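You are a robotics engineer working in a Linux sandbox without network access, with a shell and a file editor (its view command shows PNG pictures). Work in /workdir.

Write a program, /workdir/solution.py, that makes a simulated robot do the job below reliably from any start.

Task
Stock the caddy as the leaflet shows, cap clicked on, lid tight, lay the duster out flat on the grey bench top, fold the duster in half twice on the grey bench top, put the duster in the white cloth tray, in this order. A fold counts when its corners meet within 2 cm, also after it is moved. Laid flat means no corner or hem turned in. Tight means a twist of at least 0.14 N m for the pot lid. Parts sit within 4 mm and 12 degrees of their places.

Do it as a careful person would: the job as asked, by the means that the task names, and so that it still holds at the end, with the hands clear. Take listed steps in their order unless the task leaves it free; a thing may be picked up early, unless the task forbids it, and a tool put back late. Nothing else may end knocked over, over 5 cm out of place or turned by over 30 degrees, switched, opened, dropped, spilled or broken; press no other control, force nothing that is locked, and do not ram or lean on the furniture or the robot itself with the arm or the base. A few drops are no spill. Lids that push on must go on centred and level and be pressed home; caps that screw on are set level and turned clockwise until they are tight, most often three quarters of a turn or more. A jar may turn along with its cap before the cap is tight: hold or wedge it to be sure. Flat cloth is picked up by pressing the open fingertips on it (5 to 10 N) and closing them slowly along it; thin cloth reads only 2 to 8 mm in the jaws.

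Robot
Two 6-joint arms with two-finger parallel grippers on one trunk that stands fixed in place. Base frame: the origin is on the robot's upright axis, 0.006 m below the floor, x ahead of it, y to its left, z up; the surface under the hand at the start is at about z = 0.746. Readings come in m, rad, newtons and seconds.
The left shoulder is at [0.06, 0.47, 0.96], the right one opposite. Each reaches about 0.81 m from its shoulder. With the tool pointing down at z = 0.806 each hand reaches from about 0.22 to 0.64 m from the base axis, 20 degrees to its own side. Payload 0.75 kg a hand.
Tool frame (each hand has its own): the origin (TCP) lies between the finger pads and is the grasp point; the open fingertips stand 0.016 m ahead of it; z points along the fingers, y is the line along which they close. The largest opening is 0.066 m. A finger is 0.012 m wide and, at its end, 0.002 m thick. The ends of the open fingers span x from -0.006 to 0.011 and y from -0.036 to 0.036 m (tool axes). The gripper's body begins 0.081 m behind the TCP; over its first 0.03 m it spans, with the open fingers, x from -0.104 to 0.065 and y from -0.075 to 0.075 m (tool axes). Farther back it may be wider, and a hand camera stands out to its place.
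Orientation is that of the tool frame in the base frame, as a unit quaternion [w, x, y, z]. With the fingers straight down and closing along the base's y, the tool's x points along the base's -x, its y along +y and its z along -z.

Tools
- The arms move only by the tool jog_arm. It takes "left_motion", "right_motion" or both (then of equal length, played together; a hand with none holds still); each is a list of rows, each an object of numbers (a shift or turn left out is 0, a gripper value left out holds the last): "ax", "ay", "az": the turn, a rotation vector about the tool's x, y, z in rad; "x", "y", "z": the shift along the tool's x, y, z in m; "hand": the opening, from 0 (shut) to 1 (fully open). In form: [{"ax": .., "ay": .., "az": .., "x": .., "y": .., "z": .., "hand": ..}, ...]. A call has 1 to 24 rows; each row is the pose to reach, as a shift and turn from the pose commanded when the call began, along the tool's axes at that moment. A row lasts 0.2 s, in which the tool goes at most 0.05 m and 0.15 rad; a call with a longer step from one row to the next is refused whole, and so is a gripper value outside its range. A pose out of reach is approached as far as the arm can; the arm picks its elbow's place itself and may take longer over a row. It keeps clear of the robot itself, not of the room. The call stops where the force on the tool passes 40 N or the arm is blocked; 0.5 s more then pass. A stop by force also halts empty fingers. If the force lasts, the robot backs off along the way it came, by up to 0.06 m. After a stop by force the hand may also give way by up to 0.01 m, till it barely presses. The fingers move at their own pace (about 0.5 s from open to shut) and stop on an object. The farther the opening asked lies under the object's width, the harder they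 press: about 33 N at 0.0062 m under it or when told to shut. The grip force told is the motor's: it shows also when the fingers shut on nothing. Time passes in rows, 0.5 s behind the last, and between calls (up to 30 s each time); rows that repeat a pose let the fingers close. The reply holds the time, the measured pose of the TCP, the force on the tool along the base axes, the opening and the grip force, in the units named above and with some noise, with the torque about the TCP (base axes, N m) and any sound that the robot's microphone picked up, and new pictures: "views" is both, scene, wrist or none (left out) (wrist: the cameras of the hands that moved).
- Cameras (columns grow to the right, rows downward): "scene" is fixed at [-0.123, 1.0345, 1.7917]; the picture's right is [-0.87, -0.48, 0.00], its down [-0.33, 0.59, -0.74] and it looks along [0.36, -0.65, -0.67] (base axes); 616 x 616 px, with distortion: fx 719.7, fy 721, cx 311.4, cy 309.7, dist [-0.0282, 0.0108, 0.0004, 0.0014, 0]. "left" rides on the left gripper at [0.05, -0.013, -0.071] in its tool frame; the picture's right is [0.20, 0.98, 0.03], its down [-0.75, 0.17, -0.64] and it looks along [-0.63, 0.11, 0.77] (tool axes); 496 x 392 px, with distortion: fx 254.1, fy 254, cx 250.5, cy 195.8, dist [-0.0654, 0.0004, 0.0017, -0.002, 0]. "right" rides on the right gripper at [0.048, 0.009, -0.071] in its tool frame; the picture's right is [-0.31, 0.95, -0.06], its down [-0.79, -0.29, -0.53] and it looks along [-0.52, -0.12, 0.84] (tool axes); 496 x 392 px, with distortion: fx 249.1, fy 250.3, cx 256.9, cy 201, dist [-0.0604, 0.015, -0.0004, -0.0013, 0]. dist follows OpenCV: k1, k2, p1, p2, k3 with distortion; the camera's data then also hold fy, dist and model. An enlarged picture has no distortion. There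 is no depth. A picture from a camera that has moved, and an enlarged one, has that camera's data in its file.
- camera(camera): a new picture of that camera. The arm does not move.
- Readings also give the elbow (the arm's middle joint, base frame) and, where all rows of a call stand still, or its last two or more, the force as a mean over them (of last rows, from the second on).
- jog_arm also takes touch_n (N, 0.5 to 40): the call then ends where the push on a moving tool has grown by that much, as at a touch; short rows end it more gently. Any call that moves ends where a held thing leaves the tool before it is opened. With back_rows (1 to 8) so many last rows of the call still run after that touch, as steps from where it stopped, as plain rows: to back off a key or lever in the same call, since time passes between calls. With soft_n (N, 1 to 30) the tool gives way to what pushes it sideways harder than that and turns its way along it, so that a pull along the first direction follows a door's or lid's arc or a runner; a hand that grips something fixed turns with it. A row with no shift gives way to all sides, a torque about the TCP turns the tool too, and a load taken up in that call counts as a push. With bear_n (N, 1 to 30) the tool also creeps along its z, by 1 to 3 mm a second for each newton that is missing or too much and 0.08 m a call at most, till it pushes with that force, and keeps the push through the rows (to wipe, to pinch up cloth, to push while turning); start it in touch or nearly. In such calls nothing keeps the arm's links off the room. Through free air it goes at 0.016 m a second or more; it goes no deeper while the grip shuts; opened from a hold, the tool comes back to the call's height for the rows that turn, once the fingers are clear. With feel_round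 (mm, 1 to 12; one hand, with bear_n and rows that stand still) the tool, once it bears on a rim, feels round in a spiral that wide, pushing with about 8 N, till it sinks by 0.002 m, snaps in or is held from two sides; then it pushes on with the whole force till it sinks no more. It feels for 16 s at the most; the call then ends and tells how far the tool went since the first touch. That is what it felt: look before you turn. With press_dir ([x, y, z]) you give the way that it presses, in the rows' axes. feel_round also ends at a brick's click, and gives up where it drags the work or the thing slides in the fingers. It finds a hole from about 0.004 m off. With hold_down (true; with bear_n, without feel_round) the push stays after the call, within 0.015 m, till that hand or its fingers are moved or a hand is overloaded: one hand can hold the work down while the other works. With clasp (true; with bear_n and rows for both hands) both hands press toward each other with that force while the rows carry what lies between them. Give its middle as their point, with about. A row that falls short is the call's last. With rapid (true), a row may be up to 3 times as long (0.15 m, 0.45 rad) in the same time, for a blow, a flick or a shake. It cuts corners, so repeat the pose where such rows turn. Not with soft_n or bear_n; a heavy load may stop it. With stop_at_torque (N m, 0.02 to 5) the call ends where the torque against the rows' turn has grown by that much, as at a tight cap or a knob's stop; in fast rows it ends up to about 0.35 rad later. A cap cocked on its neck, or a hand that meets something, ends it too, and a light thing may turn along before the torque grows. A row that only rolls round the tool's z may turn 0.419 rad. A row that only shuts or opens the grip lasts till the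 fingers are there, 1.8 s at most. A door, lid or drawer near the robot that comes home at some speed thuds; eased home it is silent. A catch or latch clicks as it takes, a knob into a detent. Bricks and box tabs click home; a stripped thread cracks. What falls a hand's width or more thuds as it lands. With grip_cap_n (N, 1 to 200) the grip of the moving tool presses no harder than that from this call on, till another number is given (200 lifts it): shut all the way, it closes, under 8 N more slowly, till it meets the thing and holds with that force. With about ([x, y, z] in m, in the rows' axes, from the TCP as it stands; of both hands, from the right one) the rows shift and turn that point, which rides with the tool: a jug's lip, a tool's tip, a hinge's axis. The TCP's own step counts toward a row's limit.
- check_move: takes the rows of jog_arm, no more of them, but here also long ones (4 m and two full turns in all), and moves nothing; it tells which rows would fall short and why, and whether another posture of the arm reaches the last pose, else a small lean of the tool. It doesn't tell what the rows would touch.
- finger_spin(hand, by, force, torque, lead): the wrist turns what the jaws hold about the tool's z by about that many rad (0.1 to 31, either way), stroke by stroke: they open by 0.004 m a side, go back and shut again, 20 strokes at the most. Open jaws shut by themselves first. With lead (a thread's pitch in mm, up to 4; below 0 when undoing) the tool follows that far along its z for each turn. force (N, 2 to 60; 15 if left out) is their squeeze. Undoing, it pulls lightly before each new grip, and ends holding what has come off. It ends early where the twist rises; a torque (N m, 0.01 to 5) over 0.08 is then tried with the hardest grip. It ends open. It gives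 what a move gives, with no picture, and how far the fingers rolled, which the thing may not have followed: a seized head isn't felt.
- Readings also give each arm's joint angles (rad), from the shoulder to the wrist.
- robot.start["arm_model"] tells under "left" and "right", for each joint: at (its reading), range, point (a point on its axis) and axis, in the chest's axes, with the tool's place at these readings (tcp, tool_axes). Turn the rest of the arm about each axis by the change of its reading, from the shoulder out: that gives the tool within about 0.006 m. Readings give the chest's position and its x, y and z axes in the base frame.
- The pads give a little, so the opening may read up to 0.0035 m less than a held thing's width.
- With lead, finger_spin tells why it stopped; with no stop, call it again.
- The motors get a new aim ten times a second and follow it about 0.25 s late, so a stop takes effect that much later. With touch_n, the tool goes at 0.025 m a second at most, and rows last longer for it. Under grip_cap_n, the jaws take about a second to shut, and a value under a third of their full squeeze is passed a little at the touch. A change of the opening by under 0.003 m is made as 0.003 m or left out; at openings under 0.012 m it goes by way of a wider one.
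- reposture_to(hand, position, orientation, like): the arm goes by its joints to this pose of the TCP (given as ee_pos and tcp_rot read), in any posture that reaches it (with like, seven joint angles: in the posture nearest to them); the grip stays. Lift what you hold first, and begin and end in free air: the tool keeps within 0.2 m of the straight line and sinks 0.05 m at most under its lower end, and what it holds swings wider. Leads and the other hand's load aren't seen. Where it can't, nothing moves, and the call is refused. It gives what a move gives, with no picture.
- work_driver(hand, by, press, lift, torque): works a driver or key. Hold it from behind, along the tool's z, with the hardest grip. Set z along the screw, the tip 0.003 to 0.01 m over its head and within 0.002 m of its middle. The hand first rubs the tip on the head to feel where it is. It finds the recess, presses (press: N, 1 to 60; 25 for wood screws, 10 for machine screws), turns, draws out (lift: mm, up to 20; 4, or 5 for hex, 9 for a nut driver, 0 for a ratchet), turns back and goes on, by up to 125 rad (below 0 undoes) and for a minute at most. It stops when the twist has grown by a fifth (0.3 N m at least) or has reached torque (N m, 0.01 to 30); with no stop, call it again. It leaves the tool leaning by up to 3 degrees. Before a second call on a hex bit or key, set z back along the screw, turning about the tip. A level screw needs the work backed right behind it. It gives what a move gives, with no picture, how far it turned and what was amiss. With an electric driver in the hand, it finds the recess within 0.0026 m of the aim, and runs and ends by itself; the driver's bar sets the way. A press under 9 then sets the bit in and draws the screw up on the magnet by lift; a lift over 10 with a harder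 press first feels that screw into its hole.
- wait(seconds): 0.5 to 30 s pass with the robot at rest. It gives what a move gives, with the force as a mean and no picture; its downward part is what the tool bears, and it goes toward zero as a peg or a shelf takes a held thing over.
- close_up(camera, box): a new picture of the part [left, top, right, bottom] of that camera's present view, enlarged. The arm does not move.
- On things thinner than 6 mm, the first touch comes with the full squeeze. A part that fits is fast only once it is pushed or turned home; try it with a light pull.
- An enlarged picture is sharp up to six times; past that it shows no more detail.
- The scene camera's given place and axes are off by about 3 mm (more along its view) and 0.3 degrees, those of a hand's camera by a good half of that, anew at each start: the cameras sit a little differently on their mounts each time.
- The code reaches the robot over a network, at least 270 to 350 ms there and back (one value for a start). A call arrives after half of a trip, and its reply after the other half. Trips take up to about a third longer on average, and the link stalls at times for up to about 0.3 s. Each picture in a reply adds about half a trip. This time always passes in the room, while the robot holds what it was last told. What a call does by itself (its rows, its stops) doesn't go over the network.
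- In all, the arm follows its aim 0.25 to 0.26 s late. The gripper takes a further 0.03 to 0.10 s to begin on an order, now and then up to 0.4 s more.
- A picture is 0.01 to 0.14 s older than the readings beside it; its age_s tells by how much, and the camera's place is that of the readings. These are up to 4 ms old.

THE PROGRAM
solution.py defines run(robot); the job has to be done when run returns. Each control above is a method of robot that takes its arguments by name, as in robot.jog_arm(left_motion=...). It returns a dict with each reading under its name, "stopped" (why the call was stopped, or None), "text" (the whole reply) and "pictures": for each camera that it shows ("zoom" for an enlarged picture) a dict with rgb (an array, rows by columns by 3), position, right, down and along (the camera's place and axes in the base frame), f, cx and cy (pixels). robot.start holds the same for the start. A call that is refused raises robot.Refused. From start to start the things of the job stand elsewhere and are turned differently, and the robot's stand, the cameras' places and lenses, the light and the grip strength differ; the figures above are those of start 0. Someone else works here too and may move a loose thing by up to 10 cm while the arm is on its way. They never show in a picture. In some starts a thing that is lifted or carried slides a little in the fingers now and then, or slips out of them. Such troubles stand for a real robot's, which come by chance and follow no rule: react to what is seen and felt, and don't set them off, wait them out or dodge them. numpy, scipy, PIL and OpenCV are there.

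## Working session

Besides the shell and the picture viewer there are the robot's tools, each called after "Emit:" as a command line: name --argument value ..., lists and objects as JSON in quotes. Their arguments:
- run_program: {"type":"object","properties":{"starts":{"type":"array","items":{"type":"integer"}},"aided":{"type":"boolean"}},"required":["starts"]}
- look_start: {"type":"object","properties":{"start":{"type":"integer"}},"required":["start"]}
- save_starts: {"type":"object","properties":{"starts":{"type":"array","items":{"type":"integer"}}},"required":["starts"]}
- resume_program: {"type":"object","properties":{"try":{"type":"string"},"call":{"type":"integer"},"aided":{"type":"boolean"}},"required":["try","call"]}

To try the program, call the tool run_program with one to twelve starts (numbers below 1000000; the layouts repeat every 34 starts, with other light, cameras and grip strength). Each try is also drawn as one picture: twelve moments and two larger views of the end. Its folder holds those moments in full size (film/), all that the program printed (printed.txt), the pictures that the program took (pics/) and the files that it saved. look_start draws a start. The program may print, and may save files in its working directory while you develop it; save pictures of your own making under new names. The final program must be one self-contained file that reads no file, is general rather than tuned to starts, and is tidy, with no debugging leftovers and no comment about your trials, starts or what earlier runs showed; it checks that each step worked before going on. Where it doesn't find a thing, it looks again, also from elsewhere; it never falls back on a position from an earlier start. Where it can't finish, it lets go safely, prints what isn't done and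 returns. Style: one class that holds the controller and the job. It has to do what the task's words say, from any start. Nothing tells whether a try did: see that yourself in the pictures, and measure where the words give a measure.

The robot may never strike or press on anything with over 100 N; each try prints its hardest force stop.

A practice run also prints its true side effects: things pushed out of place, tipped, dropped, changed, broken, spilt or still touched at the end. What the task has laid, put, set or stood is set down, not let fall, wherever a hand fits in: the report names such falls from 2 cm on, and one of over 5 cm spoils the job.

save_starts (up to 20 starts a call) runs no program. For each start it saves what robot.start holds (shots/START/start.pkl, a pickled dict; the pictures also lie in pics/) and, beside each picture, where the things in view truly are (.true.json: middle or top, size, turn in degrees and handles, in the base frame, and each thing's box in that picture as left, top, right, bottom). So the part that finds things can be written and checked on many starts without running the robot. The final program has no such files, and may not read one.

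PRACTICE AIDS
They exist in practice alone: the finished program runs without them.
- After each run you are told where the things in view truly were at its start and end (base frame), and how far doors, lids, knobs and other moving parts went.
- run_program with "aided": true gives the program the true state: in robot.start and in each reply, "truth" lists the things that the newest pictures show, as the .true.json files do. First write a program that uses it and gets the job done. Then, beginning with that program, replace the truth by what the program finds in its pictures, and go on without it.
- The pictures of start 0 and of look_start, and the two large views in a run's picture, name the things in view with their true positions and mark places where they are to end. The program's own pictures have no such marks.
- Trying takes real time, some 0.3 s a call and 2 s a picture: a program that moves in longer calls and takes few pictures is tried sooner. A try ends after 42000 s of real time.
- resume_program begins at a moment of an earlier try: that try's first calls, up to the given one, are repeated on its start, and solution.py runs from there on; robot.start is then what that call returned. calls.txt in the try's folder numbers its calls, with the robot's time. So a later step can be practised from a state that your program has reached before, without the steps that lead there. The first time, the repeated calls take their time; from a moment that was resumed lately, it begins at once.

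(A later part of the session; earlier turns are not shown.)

```bash
cd /workdir && sed -n 400,640p src/60_stock.py; cat src/90_job.py
```

```text
            if height < home + (0.0035 if name in BARS else 0.002) or name == "cap":
                break
            urge = np.clip(urge + 0.6 * (height - goal), 0.0, 0.005)
            if height > before - 0.002:
                stalls += 1
                self.stir(hand, 0.003)
        if stalls and name in BARS and self.foot_height(hand) < home + 0.004:
            load = self.held[hand]
            self.check_load(hand)
            seen, self.held[hand] = self.load_pose(hand), load
            return seen[2, 2] > np.cos(0.12) and length((seen - self.seat(name))[:3, 3]) < 0.014
        return name == "cap" or self.foot_height(hand) < home + 0.004

    def fit_in(self, hand):
        """Bring the held part home in the caddy."""
        name = self.held[hand][0]
        hole, home, rim, clear = SEATS[name]
        placing = self.best_placing(hand, self.held[hand], self.seat(name), ("caddy", hole))
        if not placing:
            return self.put_aside(hand)
        self.travel(hand, self.posture(hand, shifted(placing[1], (clear - home + 0.03) * UP)))
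        self.clicked = False
        for attempt in range(7):
            load = self.held[hand]
            for gap in (0.018 if name == "cap" else 0.012, 0.075):
                self.held[hand] = load
                self.slide(hand, shifted(self.upright(hand, name), (rim - home + gap) * UP), 0.012)
                if self.check_load(hand):
                    break
            if self.load_pose(hand)[2, 2] < np.cos(0.15):
                return self.slide(hand, shifted(self.tool(hand), 0.025 * UP))
            if self.enter(hand, name, 0.002 * (attempt > 1) * heading(attempt * 2.4)) and self.sink(hand, name):
                break
            self.slide(hand, shifted(self.tool(hand), (rim + 0.005 - self.foot_height(hand)) * UP), 0.008, touching=True)
        else:
            raise RuntimeError(f"the {name} doesn't go in")
        if name == "cap":
            for force in (10, 18, 24, 28):
                self.push(hand, force)
                if self.clicked:
                    break
            if not self.clicked and self.foot_height(hand) > home - 0.001:
                self.note('NO SNAP', (self.load_pose(hand) - self.seat(name))[:3, 3] * 1000)  #D
                raise RuntimeError("the cap doesn't click on")
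        self.place[name] = self.load_pose(hand)
        self.seated.append(name)
        self.let_go(hand)

    def caddy_views(self):
        """Ever new views of the caddy and what stands in it."""
        points = np.vstack([self.caddy_corners(margin=0.01), self.caddy_corners() + 0.09 * UP])
        self.park(points)
        yield self.look("scene", points)
        for yaw in (-0.5, 0.5):
            if self.hover(self.stocker, points.mean(0), 0.3, yaw):
                yield self.look(self.stocker, points)

    @staticmethod
    def seated_outline(name):
        """The function that gives the edges of a part that stand out of the caddy."""
        return lambda eye: [(points[shown], directions[shown], colour) for points, directions, colour in outline_of(name, True)(eye)
                            for shown in [points[:, 2] > CADDY_SIZE[2] + 0.002 - SEATS[name][1]] if shown.any()]

    def cross_views(self):
        """Two views of the stocked caddy, from the scene camera and from a hand that looks across that; both are set by the caddy."""
        points = np.vstack([self.caddy_corners(margin=0.02), self.caddy_corners(margin=0.02) + 0.09 * UP])
        middles = np.array([self.seat(name, height)[:3, 3] for name in BARS for height in (0.05, 0.075, 0.1)])

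        def merit(option):
            rays = carry(self.tool(*option), self.mount[option[0]][:3, 3]) - middles
            spots = (middles + np.arange(0.025, 0.15, 0.005)[:, None, None] * unit(rays)).reshape(-1, 3)
            gaps = np.reshape([distance_to(name, self.place[name], spots) for name in self.seated], (-1, len(middles))).min(0)
            across = np.cross(unit(rays), unit(flat(self.scene_frame[:3, 3] - middles)))[:, 2]
            return np.mean(np.abs(across) * (gaps > 0.004) - 0.8 * length(rays))

        self.park(points)
        first = self.look("scene", points)
        self.track_caddy(first)
        seen = inverse(self.place["caddy"]) @ first["frame"]
        options = [(hand, q) for hand in HANDS for q in self.calibration_postures(hand, 7)]
        if not options:
            return [first]
        hand, q = max(options, key=merit)
        self.travel(hand, q, OPENING)
        second = self.look(hand, points)
        self.track_caddy(second)
        frame = self.place["caddy"] @ seen
        return [dict(first, frame=frame, eye=frame[:3, 3]), second]

    def bar_in_hole(self, name, views):
        """The pose of a bar that may lean in its hole."""
        outline, pivot = self.seated_outline(name), 0.012 * UP
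        guesses = np.array([self.seat(name) @ hinge(turn(tilt * heading(way)) @ about_z(way), pivot)
                            for tilt in (0.1, 0.19, 0.26, 0.33)[:2 + 2 * (name == "stone")] for way in np.arange(0, 2 * np.pi, 0.035 / tilt)])
        scores = np.array([sum(agreement(view, outline, guess[None], 0.003)[0] for view in views) for guess in guesses])
        fits = [polish(views, outline, guess, [0.02, 0.02, 0.4, 0.001, 0.001, 0.001], pivot)
                for guess in (self.seat(name), *guesses[np.argsort(-scores)[:3]])]
        fits = [(score - np.mean([self.see_through(view, frame) for view in views]) - 0.2 * np.arccos(frame[2, 2]), frame)
                for score, frame in fits]
        self.note('bar in hole', name, [(round(float(s), 2), round(np.degrees(np.arccos(f[2, 2])))) for s, f in fits], (self.true(name) or {}).get('tilt'))  #D
        return max(fits, key=lambda fit: fit[0])[1]

    def stand_up(self, name, frame):
        """Close the jaws loosely on the top of a bar that leans in its hole, so that they stand it up."""
        there, home = (carry(bar, (HEIGHT[name] - 0.016) * UP) for bar in (frame, self.seat(name)))
        far, way = length(flat(there - home)), bearing(there - home)
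        width, inward = min(far + 0.034, OPENING), -(0.63 * far + 0.006) * heading(way)
        spot = flat(home) + there * UP + (far / 2 + 0.005) * heading(way)
        options = [(merit + (hand == self.stocker) - abs(askew), hand, path) for hand in HANDS for askew in (0.0, -0.3, 0.3, -0.6, 0.6)
                   for merit, path in self.stances(hand, spot, heading(way + askew), [pose(np.eye(3), inward)], width)]
        self.note('stand up', name, far, way, len(options))  #D
        if not options:
            return
        _, hand, path = max(options, key=lambda option: option[0])
        start, end = (tips @ pose(np.eye(3), -TIPS) for tips in path)
        self.travel(hand, self.posture(hand, shifted(start, 0.06 * UP)), width)
        self.track_caddy(self.look(hand, self.caddy_corners()))
        start, end = (shifted(tool, flat(self.seat(name)[:3, 3] - home)) for tool in (start, end))
        self.approach(hand, start, (0.022, 0.008, 0.0))
        widths = np.arange(2 * RADIUS[name] + 0.003, width, 0.0035)[::-1]
        path = [self.posture(hand, between(start, end, part)) for part in np.minimum(np.linspace(0, 1.3, len(widths) + 1)[1:], 1)]
        self.follow({hand: path}, {hand: widths}, touching=True)
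        self.note('   stood', hand, (self.tool(hand) - end)[:3, 3] * 1000, self.width(hand), self.now[hand + '_grasp_force']); self.snap('stand', home, (.07, .07, .02))  #D
        self.set_jaws(hand, 0.03)
        self.slide(hand, shifted(end, 0.06 * UP), 0.012)

    def right_bars(self):
        """Stand up the bars that have come to lean in their holes; gives those that still do."""
        for left in range(3, -1, -1):
            views = self.cross_views()
            frames = {name: self.bar_in_hole(name, views) for name in BARS}
            for view in views: self.draw(view, [self.seated_outline(name) for name in BARS], list(frames.values()), 'lean')  #D
            leaning = {name: inverse(self.seat(name)) @ frame for name, frame in frames.items() if frame[2, 2] < np.cos(0.085)}
            if not leaning or not left:
                return list(leaning)
            for name, lean in leaning.items():
                self.stand_up(name, self.seat(name) @ lean)

    def check_seat(self, name):
        """Look whether a part that the hand has let go of sits in its place."""
        outline = self.seated_outline(name)
        for view in self.caddy_views():
            self.track_caddy(view)
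            score, frame = polish([view], outline, self.seat(name), [0.02, 0.02, 0.4 * (name in BARS), 0.001, 0.001, 0.002], 0 * UP)
            self.note('seat', name, score, (frame - self.seat(name))[:3, 3] * 1000, np.degrees(np.arccos(frame[2, 2])), self.miss(name, self.seat(name)))  #D
            self.draw(view, outline, frame, 'seat_' + name)  #D
            if score - (name in BARS) * self.see_through(view, frame) > {"rod": 0.47, "stone": 0.4, "oil": 0.35}.get(name, 0.25):
                return
        self.seated.remove(name)
        self.lost[name] = self.lost["caddy"] = self.place.pop(name)[:3, 3]
        raise RuntimeError(f"the {name} didn't stay in its place")

    def lid_stroke(self, hand):
        """Tool poses that turn the lid clockwise, as far and as upright as there is room for."""
        frame, options = self.seat("lid"), []
        way = bearing(frame[:3, 3] - SHOULDER[hand])
        for lean in (0.0, 0.15, 0.3, 0.45, 0.6, 0.75, 0.9):
            runs, last = [[]], None
            for yaw in np.arange(2.6, -2.6, -0.1):
                tool = pose(about_z(way + yaw), frame[:3, 3]) @ inverse(grip_of(0.006, lean))
                q = self.posture(hand, tool)
                if last is not None and np.abs(q - last).max() > 0.35:
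                    runs.append([])
                if self.ease(hand, tool, 0.058, ("lid", "pot"), None, (0.025, 0.055), 0.002) is None or q[1] > JOINT_HIGH[1] - 0.03:
                    runs.append([])
                else:
                    runs[-1].append(tool)
                last = q
            stroke = max(runs, key=len)
            bend = min((self.posture(hand, tool)[2] for tool in stroke[len(stroke) // 2:][:1]), default=0.0)
            options.append((min(len(stroke), 16) + 9 * (len(stroke) > 4) - 10 * lean - 8 * max(0.0, 0.85 - bend), stroke))
        stroke = max(options, key=lambda option: option[0])[1]
        if len(stroke) < 4:
            self.draw_near("lid")
            raise RuntimeError("there is no room to turn the lid")
        return stroke[max(0, len(stroke) // 2 - 10):][:20]

    def wedged(self, hand, tools, tilts):
        """Postures that tilt the pot, held by its lid, in its hole."""
        pivot = self.seat("pot", 0.018)[:3, 3]
        return [self.posture(hand, shifted(hinge(turn(unit(flat(tool[:3, 0])) * tilt), pivot) @ tool, 0.0176 * abs(tilt) * UP))
                for tool, tilt in zip(tools, np.broadcast_to(tilts, len(tools)))]

    def twist(self, hand, stroke, force, tilt=0.0):
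        """Turn the lid by one stroke; gives the twist that is felt at its end.

        The pot is kept from turning along by pressing it down, or more firmly by
        tilting it so that it wedges in its hole.
        """
        def aims(tools, parts):
            path = self.wedged(hand, tools, tilt * np.array(parts))
            return {hand: self.lead(hand, path) + [self.strain(hand, q, force * part) for q, part in zip(path, parts)]}

        self.approach(hand, stroke[0], (0.016, 0.005, 0.0))
        self.set_jaws(hand, 0.0)
        if not self.holds(hand, "lid"):
            raise RuntimeError("the jaws missed the lid")
        self.play(aims(stroke[:1] * 4, (0.25, 0.5, 0.75, 1.0)))
        stopped = self.play(aims(stroke, [1.0] * len(stroke)), stop_at_torque=0.24)["stopped"] or ""
        felt = 0.24 if "torque" in stopped else self.now[hand + "_moment"][2]
        self.note('twist', force, tilt, felt, self.force(hand), self.now[hand + '_moment'], self.width(hand), self.now[hand + '_grasp_force'])  #D
        end = np.argmax([tool[:3, 1] @ self.tool(hand)[:3, 1] for tool in stroke])
        self.play(aims([stroke[end]] * 3, (0.6, 0.2, 0.0)))
        self.set_jaws(hand, 0.058)
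        raised = [shifted(tool, 0.05 * UP) for tool in stroke[end::-1]]
        self.follow({hand: self.straight_path(hand, stroke[end], raised[0]) + self.straight_path(hand, raised[0], raised[-1])})
        view = self.look(hand, self.extent("pot", margin=0.035))
        self.note('REL', [(self.true(n)['yaw'], self.true(n)['tilt'], self.true(n)['centre'][2]) for n in ('lid', 'pot', 'caddy') if self.true(n)])  #D
        self.track_caddy(view)
        return felt

    def tighten_lid(self):
        """Run the lid down its thread, then turn it against the wedged pot till it resists."""
        hand, tilt, firm = self.stocker, 0.19, 0
        stroke = inverse(pose(np.eye(3), self.seat("lid")[:3, 3])) @ self.lid_stroke(hand)
        self.note('stroke', len(stroke), np.arccos(-stroke[0][2, 2]))  #D

        def here(tools):
            return [shifted(tool, self.seat("lid")[:3, 3]) for tool in tools]

        self.travel(hand, self.posture(hand, shifted(here(stroke)[0], 0.05 * UP)), 0.058)
        self.track_caddy(self.look(hand, self.extent("pot", margin=0.035)))
        while self.lid_turn < 9.0:
            self.twist(hand, here(stroke), 12.0 if self.lid_turn else 7.0)
            self.lid_turn += 0.1 * (len(stroke) - 1)
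        ways = [(side, [between(stroke[i], stroke[i + 3], part) for part in np.linspace(0, 1, 10)])
                for side in (-1, 1) for i in range(len(stroke) - 3)]
        side, stroke = max(ways, key=lambda way: min(
            min(joint_room(q), 0.2) + 20 * min(self.clearance(hand, q, 0.046, ("lid", "pot")), 0.012) - 0.03 * way[0]
            for q in self.wedged(hand, here(way[1][::3]), 0.26 * way[0])))
        self.slide(hand, shifted(here(stroke)[0], 0.05 * UP))
        for _ in range(14):
            before = self.place["caddy"]
            felt = self.twist(hand, here(stroke), 6.0, side * tilt)
            dragged = before[:3, 1] @ self.place["caddy"][:3, 0] < -0.07
            firm += int(felt > 0.21) + int(felt > 0.34) + int(dragged)
            if firm >= 2:
                return
            tilt = min(tilt + 0.02 * (felt <= 0.21 and not dragged), 0.32)
        raise RuntimeError("the lid doesn't get tight")

    # ------------------------------------------------------------ the job

    def recover(self):
        """After a mishap: note what the hands have lost, and raise them."""
        self.call("wait", seconds=1.0)
        if self.site is not None:
            self.shed_duster()
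        for hand in HANDS:
            if self.held[hand] and not self.holds(hand, self.held[hand][0]):
                name, spot = self.held[hand][0], flat(self.load_pose(hand)[:3, 3])
                self.held[hand], self.lost[name] = None, spot + self.level * UP
                if name != "cap" and length(spot - flat(self.seat(name)[:3, 3])) < 0.02:
                    self.seated.append(name)
            if not self.held[hand]:
                self.set_jaws(hand, self.width(hand) + 0.012)
            tool = self.tool(hand)
            tips = carry(tool, TIPS)
            if tips[2] < self.level + 0.15:
                raised = self.within_reach(hand, tool[:3, :3], flat(tips) + (self.level + 0.17) * UP)
                if self.tips(OTHER[hand])[2, 3] > self.level + 0.19:
                    self.make_room(hand, [self.posture(hand, raised)])
                self.slide(hand, raised)
        if "caddy" in self.lost:
            self.refind_caddy()
            del self.lost["caddy"]

    def achieve(self, step, tries):
        """Do a step, again if something goes wrong."""
        for self.mishaps in range(tries):
            try:
                if self.mishaps:
                    self.recover()
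                return step()
            except (RuntimeError, self.robot.Refused) as error:
                self.note('FAILED', getattr(step, '__name__', None) or step.args, error)  #D
                trouble = error
        raise RuntimeError(trouble)

    def prepare(self):
        """Find the things and calibrate the arms."""
        self.find_caddy()
        self.find_bench()
        self.survey(STANDING, self.bench[:3, 3], 1)
        for hand in (OTHER[self.stocker], self.stocker):
            self.travel(OTHER[hand], self.resting_posture(OTHER[hand], away_from=self.caddy_corners() + 0.2 * UP))
            if not self.calibrate(hand):
                raise RuntimeError(f"the {hand} hand's camera doesn't see the caddy")
        if self.refind_caddy() > 0.004:
            raise RuntimeError("the caddy was moved")
        self.find_bench(HANDS)
        missing = [name for name in STANDING if name not in self.place]
        if missing:
            self.survey(missing, self.place["caddy"][:3, 3] / 2 + self.bench[:3, 3] / 2 - 0.1 * EX, 8)

    def locate(self, name):
        """Find a thing whose place is not known."""
        bars = [bar for bar in BARS if bar not in self.seated]
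        if name not in BARS:
            self.survey([name], self.lost.get(name, self.bench[:3, 3]), 9 + 5 * self.mishaps)
        elif name in self.lost:
            self.find_bars(bars, self.lost.pop(name))
        else:
            if "rest" not in self.place:
                self.locate("rest")
            near = self.place["rest"][:3, 3]
            if not self.find_bars(bars, near) and name not in self.place:
                self.place = {thing: frame for thing, frame in self.place.items() if thing not in bars}
                self.refute("rest")
            elif name not in self.place and self.mishaps:
                self.find_bars([name], near + 0.13 * heading(2.4 * self.mishaps))
        if name not in self.place:
            raise RuntimeError(f"the {name} was not found")

    def stock(self, name):
        hand, helper = self.stocker, OTHER[self.stocker]
        for _ in range(8):
            if name in self.seated:
                return self.check_seat(name)
            if self.held[hand]:
                self.fit_in(hand)
            elif self.held[helper]:
                (self.hand_over if name in BARS else self.put_aside)(helper)
            elif name in self.place:
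                if not any(self.best_placing(hand, (name, grip_of(GRIP_AT[name], lean)), self.seat(name), ("caddy", SEATS[name][0]))
                           for lean in LEANS[:-1]):
                    self.draw_near(name)
                (self.fetch_bar if name in BARS else self.fetch)(name)
            else:
                self.locate(name)
        raise RuntimeError(f"the {name} is not in its place")

    def withdraw(self):
        """Set down what the hands still hold and take them clear of the work."""
        self.recover()
        for hand in HANDS:
            if self.held[hand]:
                self.put_aside(hand)
        self.park(np.vstack([self.extent(name) for name in self.place] or [self.level * UP]))

    def steps(self):
        """The job's steps in their order: what is to be done, the method for it and its number of tries."""
        yield "find the things", self.prepare, 4
        for name in SEATS:
            yield f"put the {name} in its place", functools.partial(self.stock, name), 14
            if name == "lid":
                yield "tighten the lid", self.tighten_lid, 4
        yield "make room for the duster", self.clear_site, 4
        yield "lay out and fold the duster", self.fold_duster, 12
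        yield "put the duster in the tray", self.put_away, 5
        yield "put the caddy back", self.return_caddy, 2

    def work(self):
        steps = list(self.steps())
        try:
            while steps:
                self.achieve(*steps[0][1:])
                self.mark({13: 'cal', 7: 'tight', 4: 'stocked', 3: 'site', 2: 'folded', 1: 'away', 0: 'end'}.get(len(steps) - 1, 'part'))  #D
                del steps[0]
        except Exception as error:
            self.note(traceback.format_exc())  #D
            print(f"Stopped: {error}. Not done: {'; '.join(step[0] for step in steps)}.")
        try:
            self.achieve(self.withdraw, 3)
        except RuntimeError as error:
            print(f"The hands are not clear: {error}.")


def run(robot):
    Job(robot).work()
```

```bash
cd /workdir && cat tmp/y4.py; cat dev/harness.py; ls runs/153_start212; cat runs/153_start212/printed.txt | head -40; cat dev/util.py
```

```text
def experiment(j):
    V['limit']=5000
    if j.seated:
        S=list(j.steps());j.steps=lambda:S[-3 if j.site is not None else -4:]
        j.mark=lambda n,m=j.mark:(j.__dict__.pop('steps',0),j.__dict__.pop('mark',0),m(n))
    j.work()
import pickle, time, os, traceback
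np.set_printoptions(suppress=True, linewidth=220, precision=2)
TRUE = dict(caddy='care caddy', can='spray can', pot='grease pot', oil='oil bottle', brush='wire brush', rod='brass rod', stone='polishing stone', cap='can cap', lid='pot lid', duster='duster', tray='white cloth tray', rest='tool rest', bench='grey bench top', leaflet='leaflet')
V = {}
class Dev(Job):
    def __init__(self, robot, state=None):
        self.log = []; self.n = 0; self.truth = {t['name']: t for t in robot.start.get('truth', [])}; self.t0 = time.time()
        if state is None: Job.__init__(self, robot)
        else:
            self.__dict__.update(pickle.load(open(state, 'rb'))); self.robot = robot; self.now.update(robot.start); self.__dict__.setdefault('going', {h: np.zeros(6) for h in HANDS}); self.__dict__.setdefault('lost', {}); self.__dict__.setdefault('refuted', []); self.__dict__.setdefault('folds', 0); self.clicked = False; self.__dict__.setdefault('pulls', 0); self.__dict__.setdefault('ply', 0.0018); self.__dict__.setdefault('turned_over', False); self.__dict__.setdefault('hangs', 0); self.__dict__.setdefault('untucks', 0); self.__dict__.setdefault('repeats', 0); self.__dict__.setdefault('smoothed', []); self.__dict__.setdefault('random', np.random.default_rng(0)); self.stocker = 'left'; self.__dict__.setdefault('mishaps', 0); self.__dict__.setdefault('lid_turn', 0); self.__dict__.setdefault('caddy_home', self.place['caddy']); self.grey = {(c, z): self.grey.get((c, z), self.grey.get(c)).copy() for c in self.wide for z in (False, True)}
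    def call(self, control, **k):
        t = time.time(); aim = {h: self.aim[h].copy() for h in HANDS}
        r = Job.call(self, control, **k); self.n += 1
        self.truth.update({t['name']: t for t in r.get('truth', [])})
        e = dict(n=self.n, control=control, args=k, reply={a: b for a, b in r.items() if a != 'pictures'}, real=time.time() - t, aim=aim, tool={h: self.tool(h) for h in HANDS}, q=dict(self.q))
        if 'camera' in k: e['frame'] = self.camera_frame(k['camera']); e['grey'] = self.grey[k['camera'], control == 'close_up'].copy()
        self.log.append(e)
        extra = [l for l in r['text'].split('\n') if not l.startswith(('time', 'left_', 'right_', 'chest', 'left joints', 'right joints', 'stops so far', 'stopped in')) and 'stops so far' not in l and 'of its own' not in l and l.strip() not in ('', 'taken')]
        if extra or r['stopped']: self.note('   >>', control, r['stopped'], '|', ' / '.join(extra))
        return r
    def note(self, *a):
        with open('notes.txt', 'a') as f: print(f"[{self.n} {self.now.get('time')}]", *[round(float(x), 4) if isinstance(x, (float, np.floating)) else x for x in a], file=f)
    def mark(self, name):
        d = {k: v for k, v in self.__dict__.items() if k not in ('robot', 'log', 't0')}; d['now'] = {k: v for k, v in self.now.items() if k != 'pictures'}
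        pickle.dump(d, open(f'state_{self.n}_{name}.pkl', 'wb')); self.note('MARK', name, 'real', round(time.time() - self.t0), 'cpu', round(time.process_time()))
        V['looks'] = V.get('looks', 999) - (name == 'seen')
        if not V['looks']: raise KeyError('enough')
        if name == 'seen' and not self.folds and time.time() - self.t0 > V.get('limit', 1e9): raise KeyError('time')
    def true(self, name):
        t = self.truth.get(TRUE[name]) or self.truth.get('cloth tray' if name == 'tray' else '')
        return t
    def adopt_truth(self, names=('can','pot','oil','cap','lid','tray','rest','leaflet')):
        c = self.true('caddy'); self.off = self.place['caddy'][:3, 3] - (np.array(c['centre']) - [0, 0, .015])
        for n in names:
            t = self.truth.get('cloth tray') if n == 'tray' else self.true(n)
            if t is None: continue
            p = np.array(t['centre']) + self.off; p[2] = self.level; R = about_z(np.radians(t.get('yaw', 0)))
            if n == 'leaflet': p = p - R @ [0, .085, 0]
            self.place[n] = pose(R, p)
    def to_true(self):
        c = self.caddy0; return pose(about_z(np.radians(c[0]['yaw'])), np.array(c[0]['centre']) - [0, 0, .015]) @ inverse(c[1])
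    def miss(self, name, frame):
        if not hasattr(self, 'caddy0'): self.caddy0 = (self.true('caddy'), self.place['caddy'])
        t = self.truth.get('cloth tray') if name == 'tray' else self.true(name)
        if not t or not self.caddy0[0]: return ''
        c = np.array(t['centre']); mine = carry(self.to_true(), self.extent(name, frame).mean(0))
        return 'vs truth', ((mine - c) * 1000).round(1).tolist(), t.get('yaw'), t.get('tilt')
    def draw(self, view, outline, frame, tag):
        im = (view['image'] * 150).clip(0, 255).astype(np.uint8)[..., ::-1].copy()
        for o, f in zip(*((outline, frame) if isinstance(outline, list) else ([outline], [frame]))):
            for e in o(carry(inverse(f), view['eye'])):
                for p in project(view, carry(f, e[0])): cv2.circle(im, tuple(int(v) for v in np.clip(p, -9, 9999) + .5), 1, (255, 0, 255), -1)
        cv2.imwrite(f'fit_{self.n:03d}_{len(os.listdir(".")):03d}_{tag}.jpg', im)
    def cloth_note(self, views, rim, tag='cloth'):
        d = self.true('duster'); c = np.r_[(rim.min(0) + rim.max(0))[:2] / 2, self.level]; H = .26; cell = .0013
        g = level_grid(c, H, cell)[::-1, ::-1].transpose(1, 0, 2); ims = [sample(v['image'], project(v, g)) for v in views]; im = (np.where((g[..., 1:2] > c[1]), ims[0], ims[-1]) * 150).clip(0, 255).astype(np.uint8)[..., ::-1].copy()
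        P = lambda p: (int((H - p[1] + c[1]) / cell + .5), int((H - p[0] + c[0]) / cell + .5))
        for p in rim[::4]: im[min(P(p)[1], len(im) - 1), min(P(p)[0], len(im) - 1)] = (255, 0, 255)
        for t, b, a, s in rim_corners(rim): cv2.putText(im, f'{s:.1f}', P(t - .012 * (a + b)), 0, .35, (255, 255, 255))
        box = rim_box(rim); own = []
        if d:
            own = carry(inverse(self.to_true()), np.array(d['own_corners']))
            for i, p in enumerate(own): cv2.circle(im, P(p), 2, (255, 0, 0), -1); cv2.putText(im, str(i), P(p), 0, .4, (255, 0, 0))
            own = ((own - self.level * UP) * 1000).round().astype(int).tolist()
        cv2.putText(im, f'{os.getcwd()[-11:]} {self.n} {d and d.get("lies_open")}', (3, 14), 0, .45, (255, 255, 255))
        cv2.imwrite(f'fit_{self.n:03d}_{tag}.jpg', im)
        self.note(tag, 'area', round(ring_area(rim) / .0972, 3), 'sides', (length(np.roll(box, -1, 0) - box) * 1000).round(), 'dent', round(1000 * length(even_ring(box)[:, None] - rim).min(1).max()), '|', d and (d.get('lies_open'), round(1000 * (d['top_z'] - self.caddy0[0]['centre'][2] + .015))), own, own and d['lies_open'] < .6 and ('GAP', [int(length(np.array(own[a]) - own[b])) for a, b in ((0, 3), (1, 2), (0, 1), (2, 3), (0, 2), (1, 3))]) or '')
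    def own(self):
        d = self.true('duster')
        return d and ((carry(inverse(self.to_true()), np.array(d['own_corners'])) - self.level * UP) * 1000).round().astype(int).tolist()
    def in_tool(self, h):
        o = self.own()
        if o: p = carry(inverse(self.tips(h)), np.array(o) / 1000 + self.level * UP); return (p[length(p) < .08] * 1000).round().astype(int).tolist()
    def snap(self, tag, p, s=(.11, .11, .04)):
        if V.get('snap', 1): self.look('scene', p + box_corners(s)); self.note('   SNAP', tag, self.own(), [self.width(h) for h in HANDS], [int((self.tips(h)[2, 3] - self.level) * 1e3) for h in HANDS])
    def peek(self, h, *a):
        p, q = (carry(self.tool(k), hand_points(round(self.width(k), 3))) for k in HANDS)
        if V.get('snap', 1): self.look(h)
        self.note('   SNAP' if V.get('snap', 1) else '   peek', h, self.own(), self.width(h), round(length(p[:, None] - q).min() * 1000), self.force(h), *a)
    def done(self): pickle.dump(self.log, open('log.pkl', 'wb'))
def find_state(robot):
    import glob
    if not robot.start.get('time'): return None
    best = []
    for f in glob.glob('/workdir/runs/*/state_*.pkl'):
        if not any(k in f for k in globals().get('MARKS', ('stocked',))): continue
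        now = pickle.load(open(f, 'rb'))['now']
        best.append((abs(now['time'] - robot.start['time']) * .002 + sum(length(np.array(now[h + '_ee_pos']) - robot.start[h + '_ee_pos']) for h in HANDS), -os.path.getmtime(f), f))
    open('notes.txt', 'a').write(f'STATE {min(best)}\n')
    return min(best)[2]
def run(robot):
    job = Dev(robot, globals().get('STATE') or find_state(robot))
    try: experiment(job)
    except Exception: job.note(traceback.format_exc()); print(traceback.format_exc()[-200:])
    finally: job.done()
def next_variant():
    L = open('/workdir/tmp/queue.txt').read().strip().split('\n'); open('/workdir/tmp/queue.txt', 'w').write('\n'.join(L[1:] + L[:1]))
    open('notes.txt', 'a').write('VARIANT ' + L[0] + '\n'); return eval('dict(' + L[0] + ')')
def at_call(j, run, n):
    j.n = n
    for h in HANDS: j.q[h] = j.read_joints(h)
    j.aim = [e for e in pickle.load(open(f'/workdir/runs/{run}/log.pkl', 'rb')) if e['n'] == n + 1][0]['aim']
calls.txt
film
film.png
pics
printed.txt
solution.py
import sys,glob,json,pickle;sys.path[:0]=['/workdir/dev','/workdir/tmp']
from lib import *
from mont import mont
def views(run):
    """call number -> (view loader, log entry)"""
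    run=sorted(glob.glob(f'/workdir/runs/{run}*'),key=len)[0];log=pickle.load(open(run+'/log.pkl','rb'))
    fs=sorted(glob.glob(run+'/pics/*.png'),key=lambda f:int(f.split('/')[-1].split('_')[0]));ls=[l for l in log if l['control'] in('camera','close_up')]
    fs=fs[len(fs)-len(ls):]
    return {l['n']:(f,l) for f,l in zip(fs,ls)}
def load(e):
    f,l=e;p=json.load(open(f[:-3]+'json'));p['rgb']=cv2.imread(f)[...,::-1];return make_view(p,l['frame'],l['grey'])
def state(run,name=''):
    run=sorted(glob.glob(f'/workdir/runs/{run}*'),key=len)[0];f=sorted(glob.glob(f'{run}/state_*{name}.pkl'),key=lambda f:int(f.split('state_')[1].split('_')[0]))[-1]
    j=Dev.__new__(Dev);j.__dict__.update(pickle.load(open(f,'rb')));j.note=print;return j
def bgr(im): return (im*150).clip(0,255).astype(np.uint8)[...,::-1].copy()
def topdown(v,c,half=.25,cell=.001): return bgr(sample(v['image'],project(v,level_grid(np.array(c),half,cell)[::-1,::-1].transpose(1,0,2))))
```

```bash
cd /workdir && export PYTHONPATH=$PYTHONPATH:. && cat > tmp/z1.py <<'E'
def experiment(j):
    S=list(j.steps());j.achieve(*S[0][1:]);j.mark('cal')
    j.achieve(S[1][1],1)
E
python build.py tmp/z1.py; python dev/show.py outline_of round_outline agreement polish fit_pose tint make_view stir approach slide; grep -n "PROFILE\|^SEATS\|^GRIP_AT\|^LEANS\|^HOLES" -A6 src/10_head.py | head -90
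```

```text
UNKNOWN in_tool
unused: {'work'} set()
def outline_of(name, close=False):
    """The function that gives a thing's edges for a place of the eye."""
    if close and name in BARS:
        return lambda eye: [(points, directions, {"brass": "not blue", "red": "maroon"}.get(colour, colour))
                            for points, directions, colour in bar_outline(name, eye)]
    if close and name in BANDS:
        return lambda eye: close_outline(name, eye)
    if name in BANDS:
        return lambda eye: band_outline(BANDS[name], eye)
    if name in BARS:
        return lambda eye: bar_outline(name, eye)
    if name == "caddy":
        return caddy_outline
    if name == "leaflet":
        board = np.array([EX, unit(LEAFLET_RISE), 0 * UP])
        edges = (frame_outline((box_corners((0.138, 0.069, 0)) + [0.13, 0.0655, 0]) @ board, "blue") * 2
                 + frame_outline(box_corners((LEAFLET_WIDTH, length(LEAFLET_RISE), 0)) @ board
                                 + LEAFLET_RISE / 2, "any"))
    elif name == "tray":
        edges = frame_outline(box_corners(TRAY_SIZE), "light")
    else:
        edges = frame_outline(box_corners(REST_PLATE), "wood") + [
            edge for side in (-1, 1) for edge in frame_outline(box_corners(REST_RAIL) + side * RAIL_AT * EX, "any")[1::2]]
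    return lambda eye: edges
73:HOLES = {"pot": (0.058, 0.018, 0.023), "oil": (-0.005, 0.018, 0.01485),
74-         "can": (-0.064, 0.018, 0.01835), "stone": (0.058, -0.031, 0.00935),
75-         "rod": (-0.005, -0.031, 0.00785), "brush": (-0.064, -0.031, 0.00835)}
76-RADIUS = {"can": 0.0175, "oil": 0.014, "pot": 0.022, "cap": 0.0175, "lid": 0.0235,
77-          "brush": 0.007, "rod": 0.006, "stone": 0.006}
78-HEIGHT = {"can": 0.101, "oil": 0.1, "pot": 0.052, "cap": 0.027, "lid": 0.0125,
79-          "brush": 0.112, "rod": 0.11, "stone": 0.1}
80:GRIP_AT = {"can": 0.064, "oil": 0.046, "pot": 0.037, "cap": 0.014, "lid": 0.009,
81-           "brush": 0.072, "rod": 0.086, "stone": 0.078}
82-TOW_AT, TOW_LAG = {"can": 0.054, "lid": 0.006}, 0.025
83-LOW_GRIP_AT = {"brush": 0.038, "rod": 0.048, "stone": 0.042}
84-# The parts in the leaflet's order: their hole, and the heights of their foot when it
85-# is home, when it meets the rim and when it is clear of what it goes into or onto.
86:SEATS = {"can": ("can", 0.007, 0.03, 0.03), "oil": ("oil", 0.007, 0.03, 0.03),
87-         "pot": ("pot", 0.007, 0.03, 0.03), "cap": ("can", 0.087, 0.094, 0.108),
88-         "lid": ("pot", 0.0535, 0.059, 0.059), "brush": ("brush", 0.007, 0.03, 0.03),
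89-         "rod": ("rod", 0.007, 0.03, 0.03), "stone": ("stone", 0.007, 0.03, 0.03)}
90-STANDING = ("leaflet", "duster", "tray", "rest", "lid", "cap", "can", "oil", "pot")
91:LEANS = (0.0, 0.2, -0.2, 0.35, -0.4, 0.5, 0.65, 0.8, 0.95)
92-# Coloured bands: radius, from, to, colour, whether the lower and the upper face have it too.
93-BANDS = {"can": [(0.0176, 0.025, 0.074, "green", False, False), (0.005, 0.101, 0.101, "any", False, True)],
94-         "oil": [(0.014, 0.001, 0.058, "orange", True, True)],
95-         "pot": [(0.017, 0.052, 0.052, "yellow", False, True)],
96-         "cap": [(0.0175, 0.0, 0.0265, "green", True, True)],
97-         "lid": [(0.0235, 0.0, 0.012, "red", True, True)]}Traceback (most recent call last):
  File "/workdir/dev/show.py", line 4, in <module>
    m=re.search(r'^( *)def '+name+r'\(',s,re.M);e=re.compile(r'\n+(?= {0,%d}\S)'%len(m[1])).search(s,m.end());print(s[m.start():e.start() if e else None])
                                                                                     ~^^^
TypeError: 'NoneType' object is not subscriptable
```

Emit:
run_program --starts '[215]' --aided true

```text
start 215: the program ran to its end; ended at 153 s after 98 calls; force stops 0; side effects: none; picture: runs/154_start215/film.png
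truly, at the start (base frame, m): care caddy middle [0.56, 0.292, 0.758], turned -86.0 degrees; spray can middle [0.35, 0.332, 0.794], turned -1.0 degrees; grease pot middle [0.4, 0.181, 0.769], turned -61.0 degrees; oil bottle middle [0.41, 0.07, 0.793], turned 102.0 degrees; wire brush middle [0.35, -0.285, 0.762], turned 117.0 degrees; brass rod middle [0.291, -0.304, 0.761], turned 100.0 degrees; polishing stone middle [0.239, -0.301, 0.749], turned 7.0 degrees; can cap middle [0.433, 0.276, 0.757], turned 25.0 degrees; pot lid middle [0.555, 0.141, 0.75], turned 148.0 degrees; duster middle [0.428, -0.028, 0.763], its own corners [[0.34, 0.032, 0.744], [0.33, -0.066, 0.75], [0.518, -0.013, 0.744], [0.427, 0.072, 0.778]], 30% lying open; grey bench top top [0.553, -0.052, 0.743], turned -96.0 degrees; white cloth tray top [0.491, -0.425, 0.747], turned -117.0 degrees; tool rest middle [0.32, -0.263, 0.749], turned -57.0 degrees; cloth tray middle [0.491, -0.425, 0.756], turned -117.0 degrees
truly, at the end (base frame, m): care caddy middle [0.56, 0.292, 0.758], turned -86.0 degrees; spray can middle [0.573, 0.356, 0.801], turned 17.0 degrees; grease pot middle [0.4, 0.181, 0.769], turned -61.0 degrees; oil bottle middle [0.41, 0.07, 0.793], turned 102.0 degrees; wire brush middle [0.35, -0.285, 0.762], turned 117.0 degrees; brass rod middle [0.291, -0.304, 0.761], turned 100.0 degrees; polishing stone middle [0.239, -0.301, 0.749], turned 7.0 degrees; can cap middle [0.433, 0.276, 0.757], turned 25.0 degrees; pot lid middle [0.555, 0.141, 0.75], turned 148.0 degrees; duster middle [0.428, -0.028, 0.763], its own corners [[0.34, 0.032, 0.744], [0.33, -0.066, 0.75], [0.518, -0.013, 0.744], [0.427, 0.072, 0.778]], 30% lying open; grey bench top top [0.553, -0.052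, 0.743], turned -96.0 degrees; white cloth tray top [0.491, -0.425, 0.747], turned -117.0 degrees; tool rest middle [0.32, -0.263, 0.749], turned -57.0 degrees; cloth tray middle [0.491, -0.425, 0.756], turned -117.0 degrees
```

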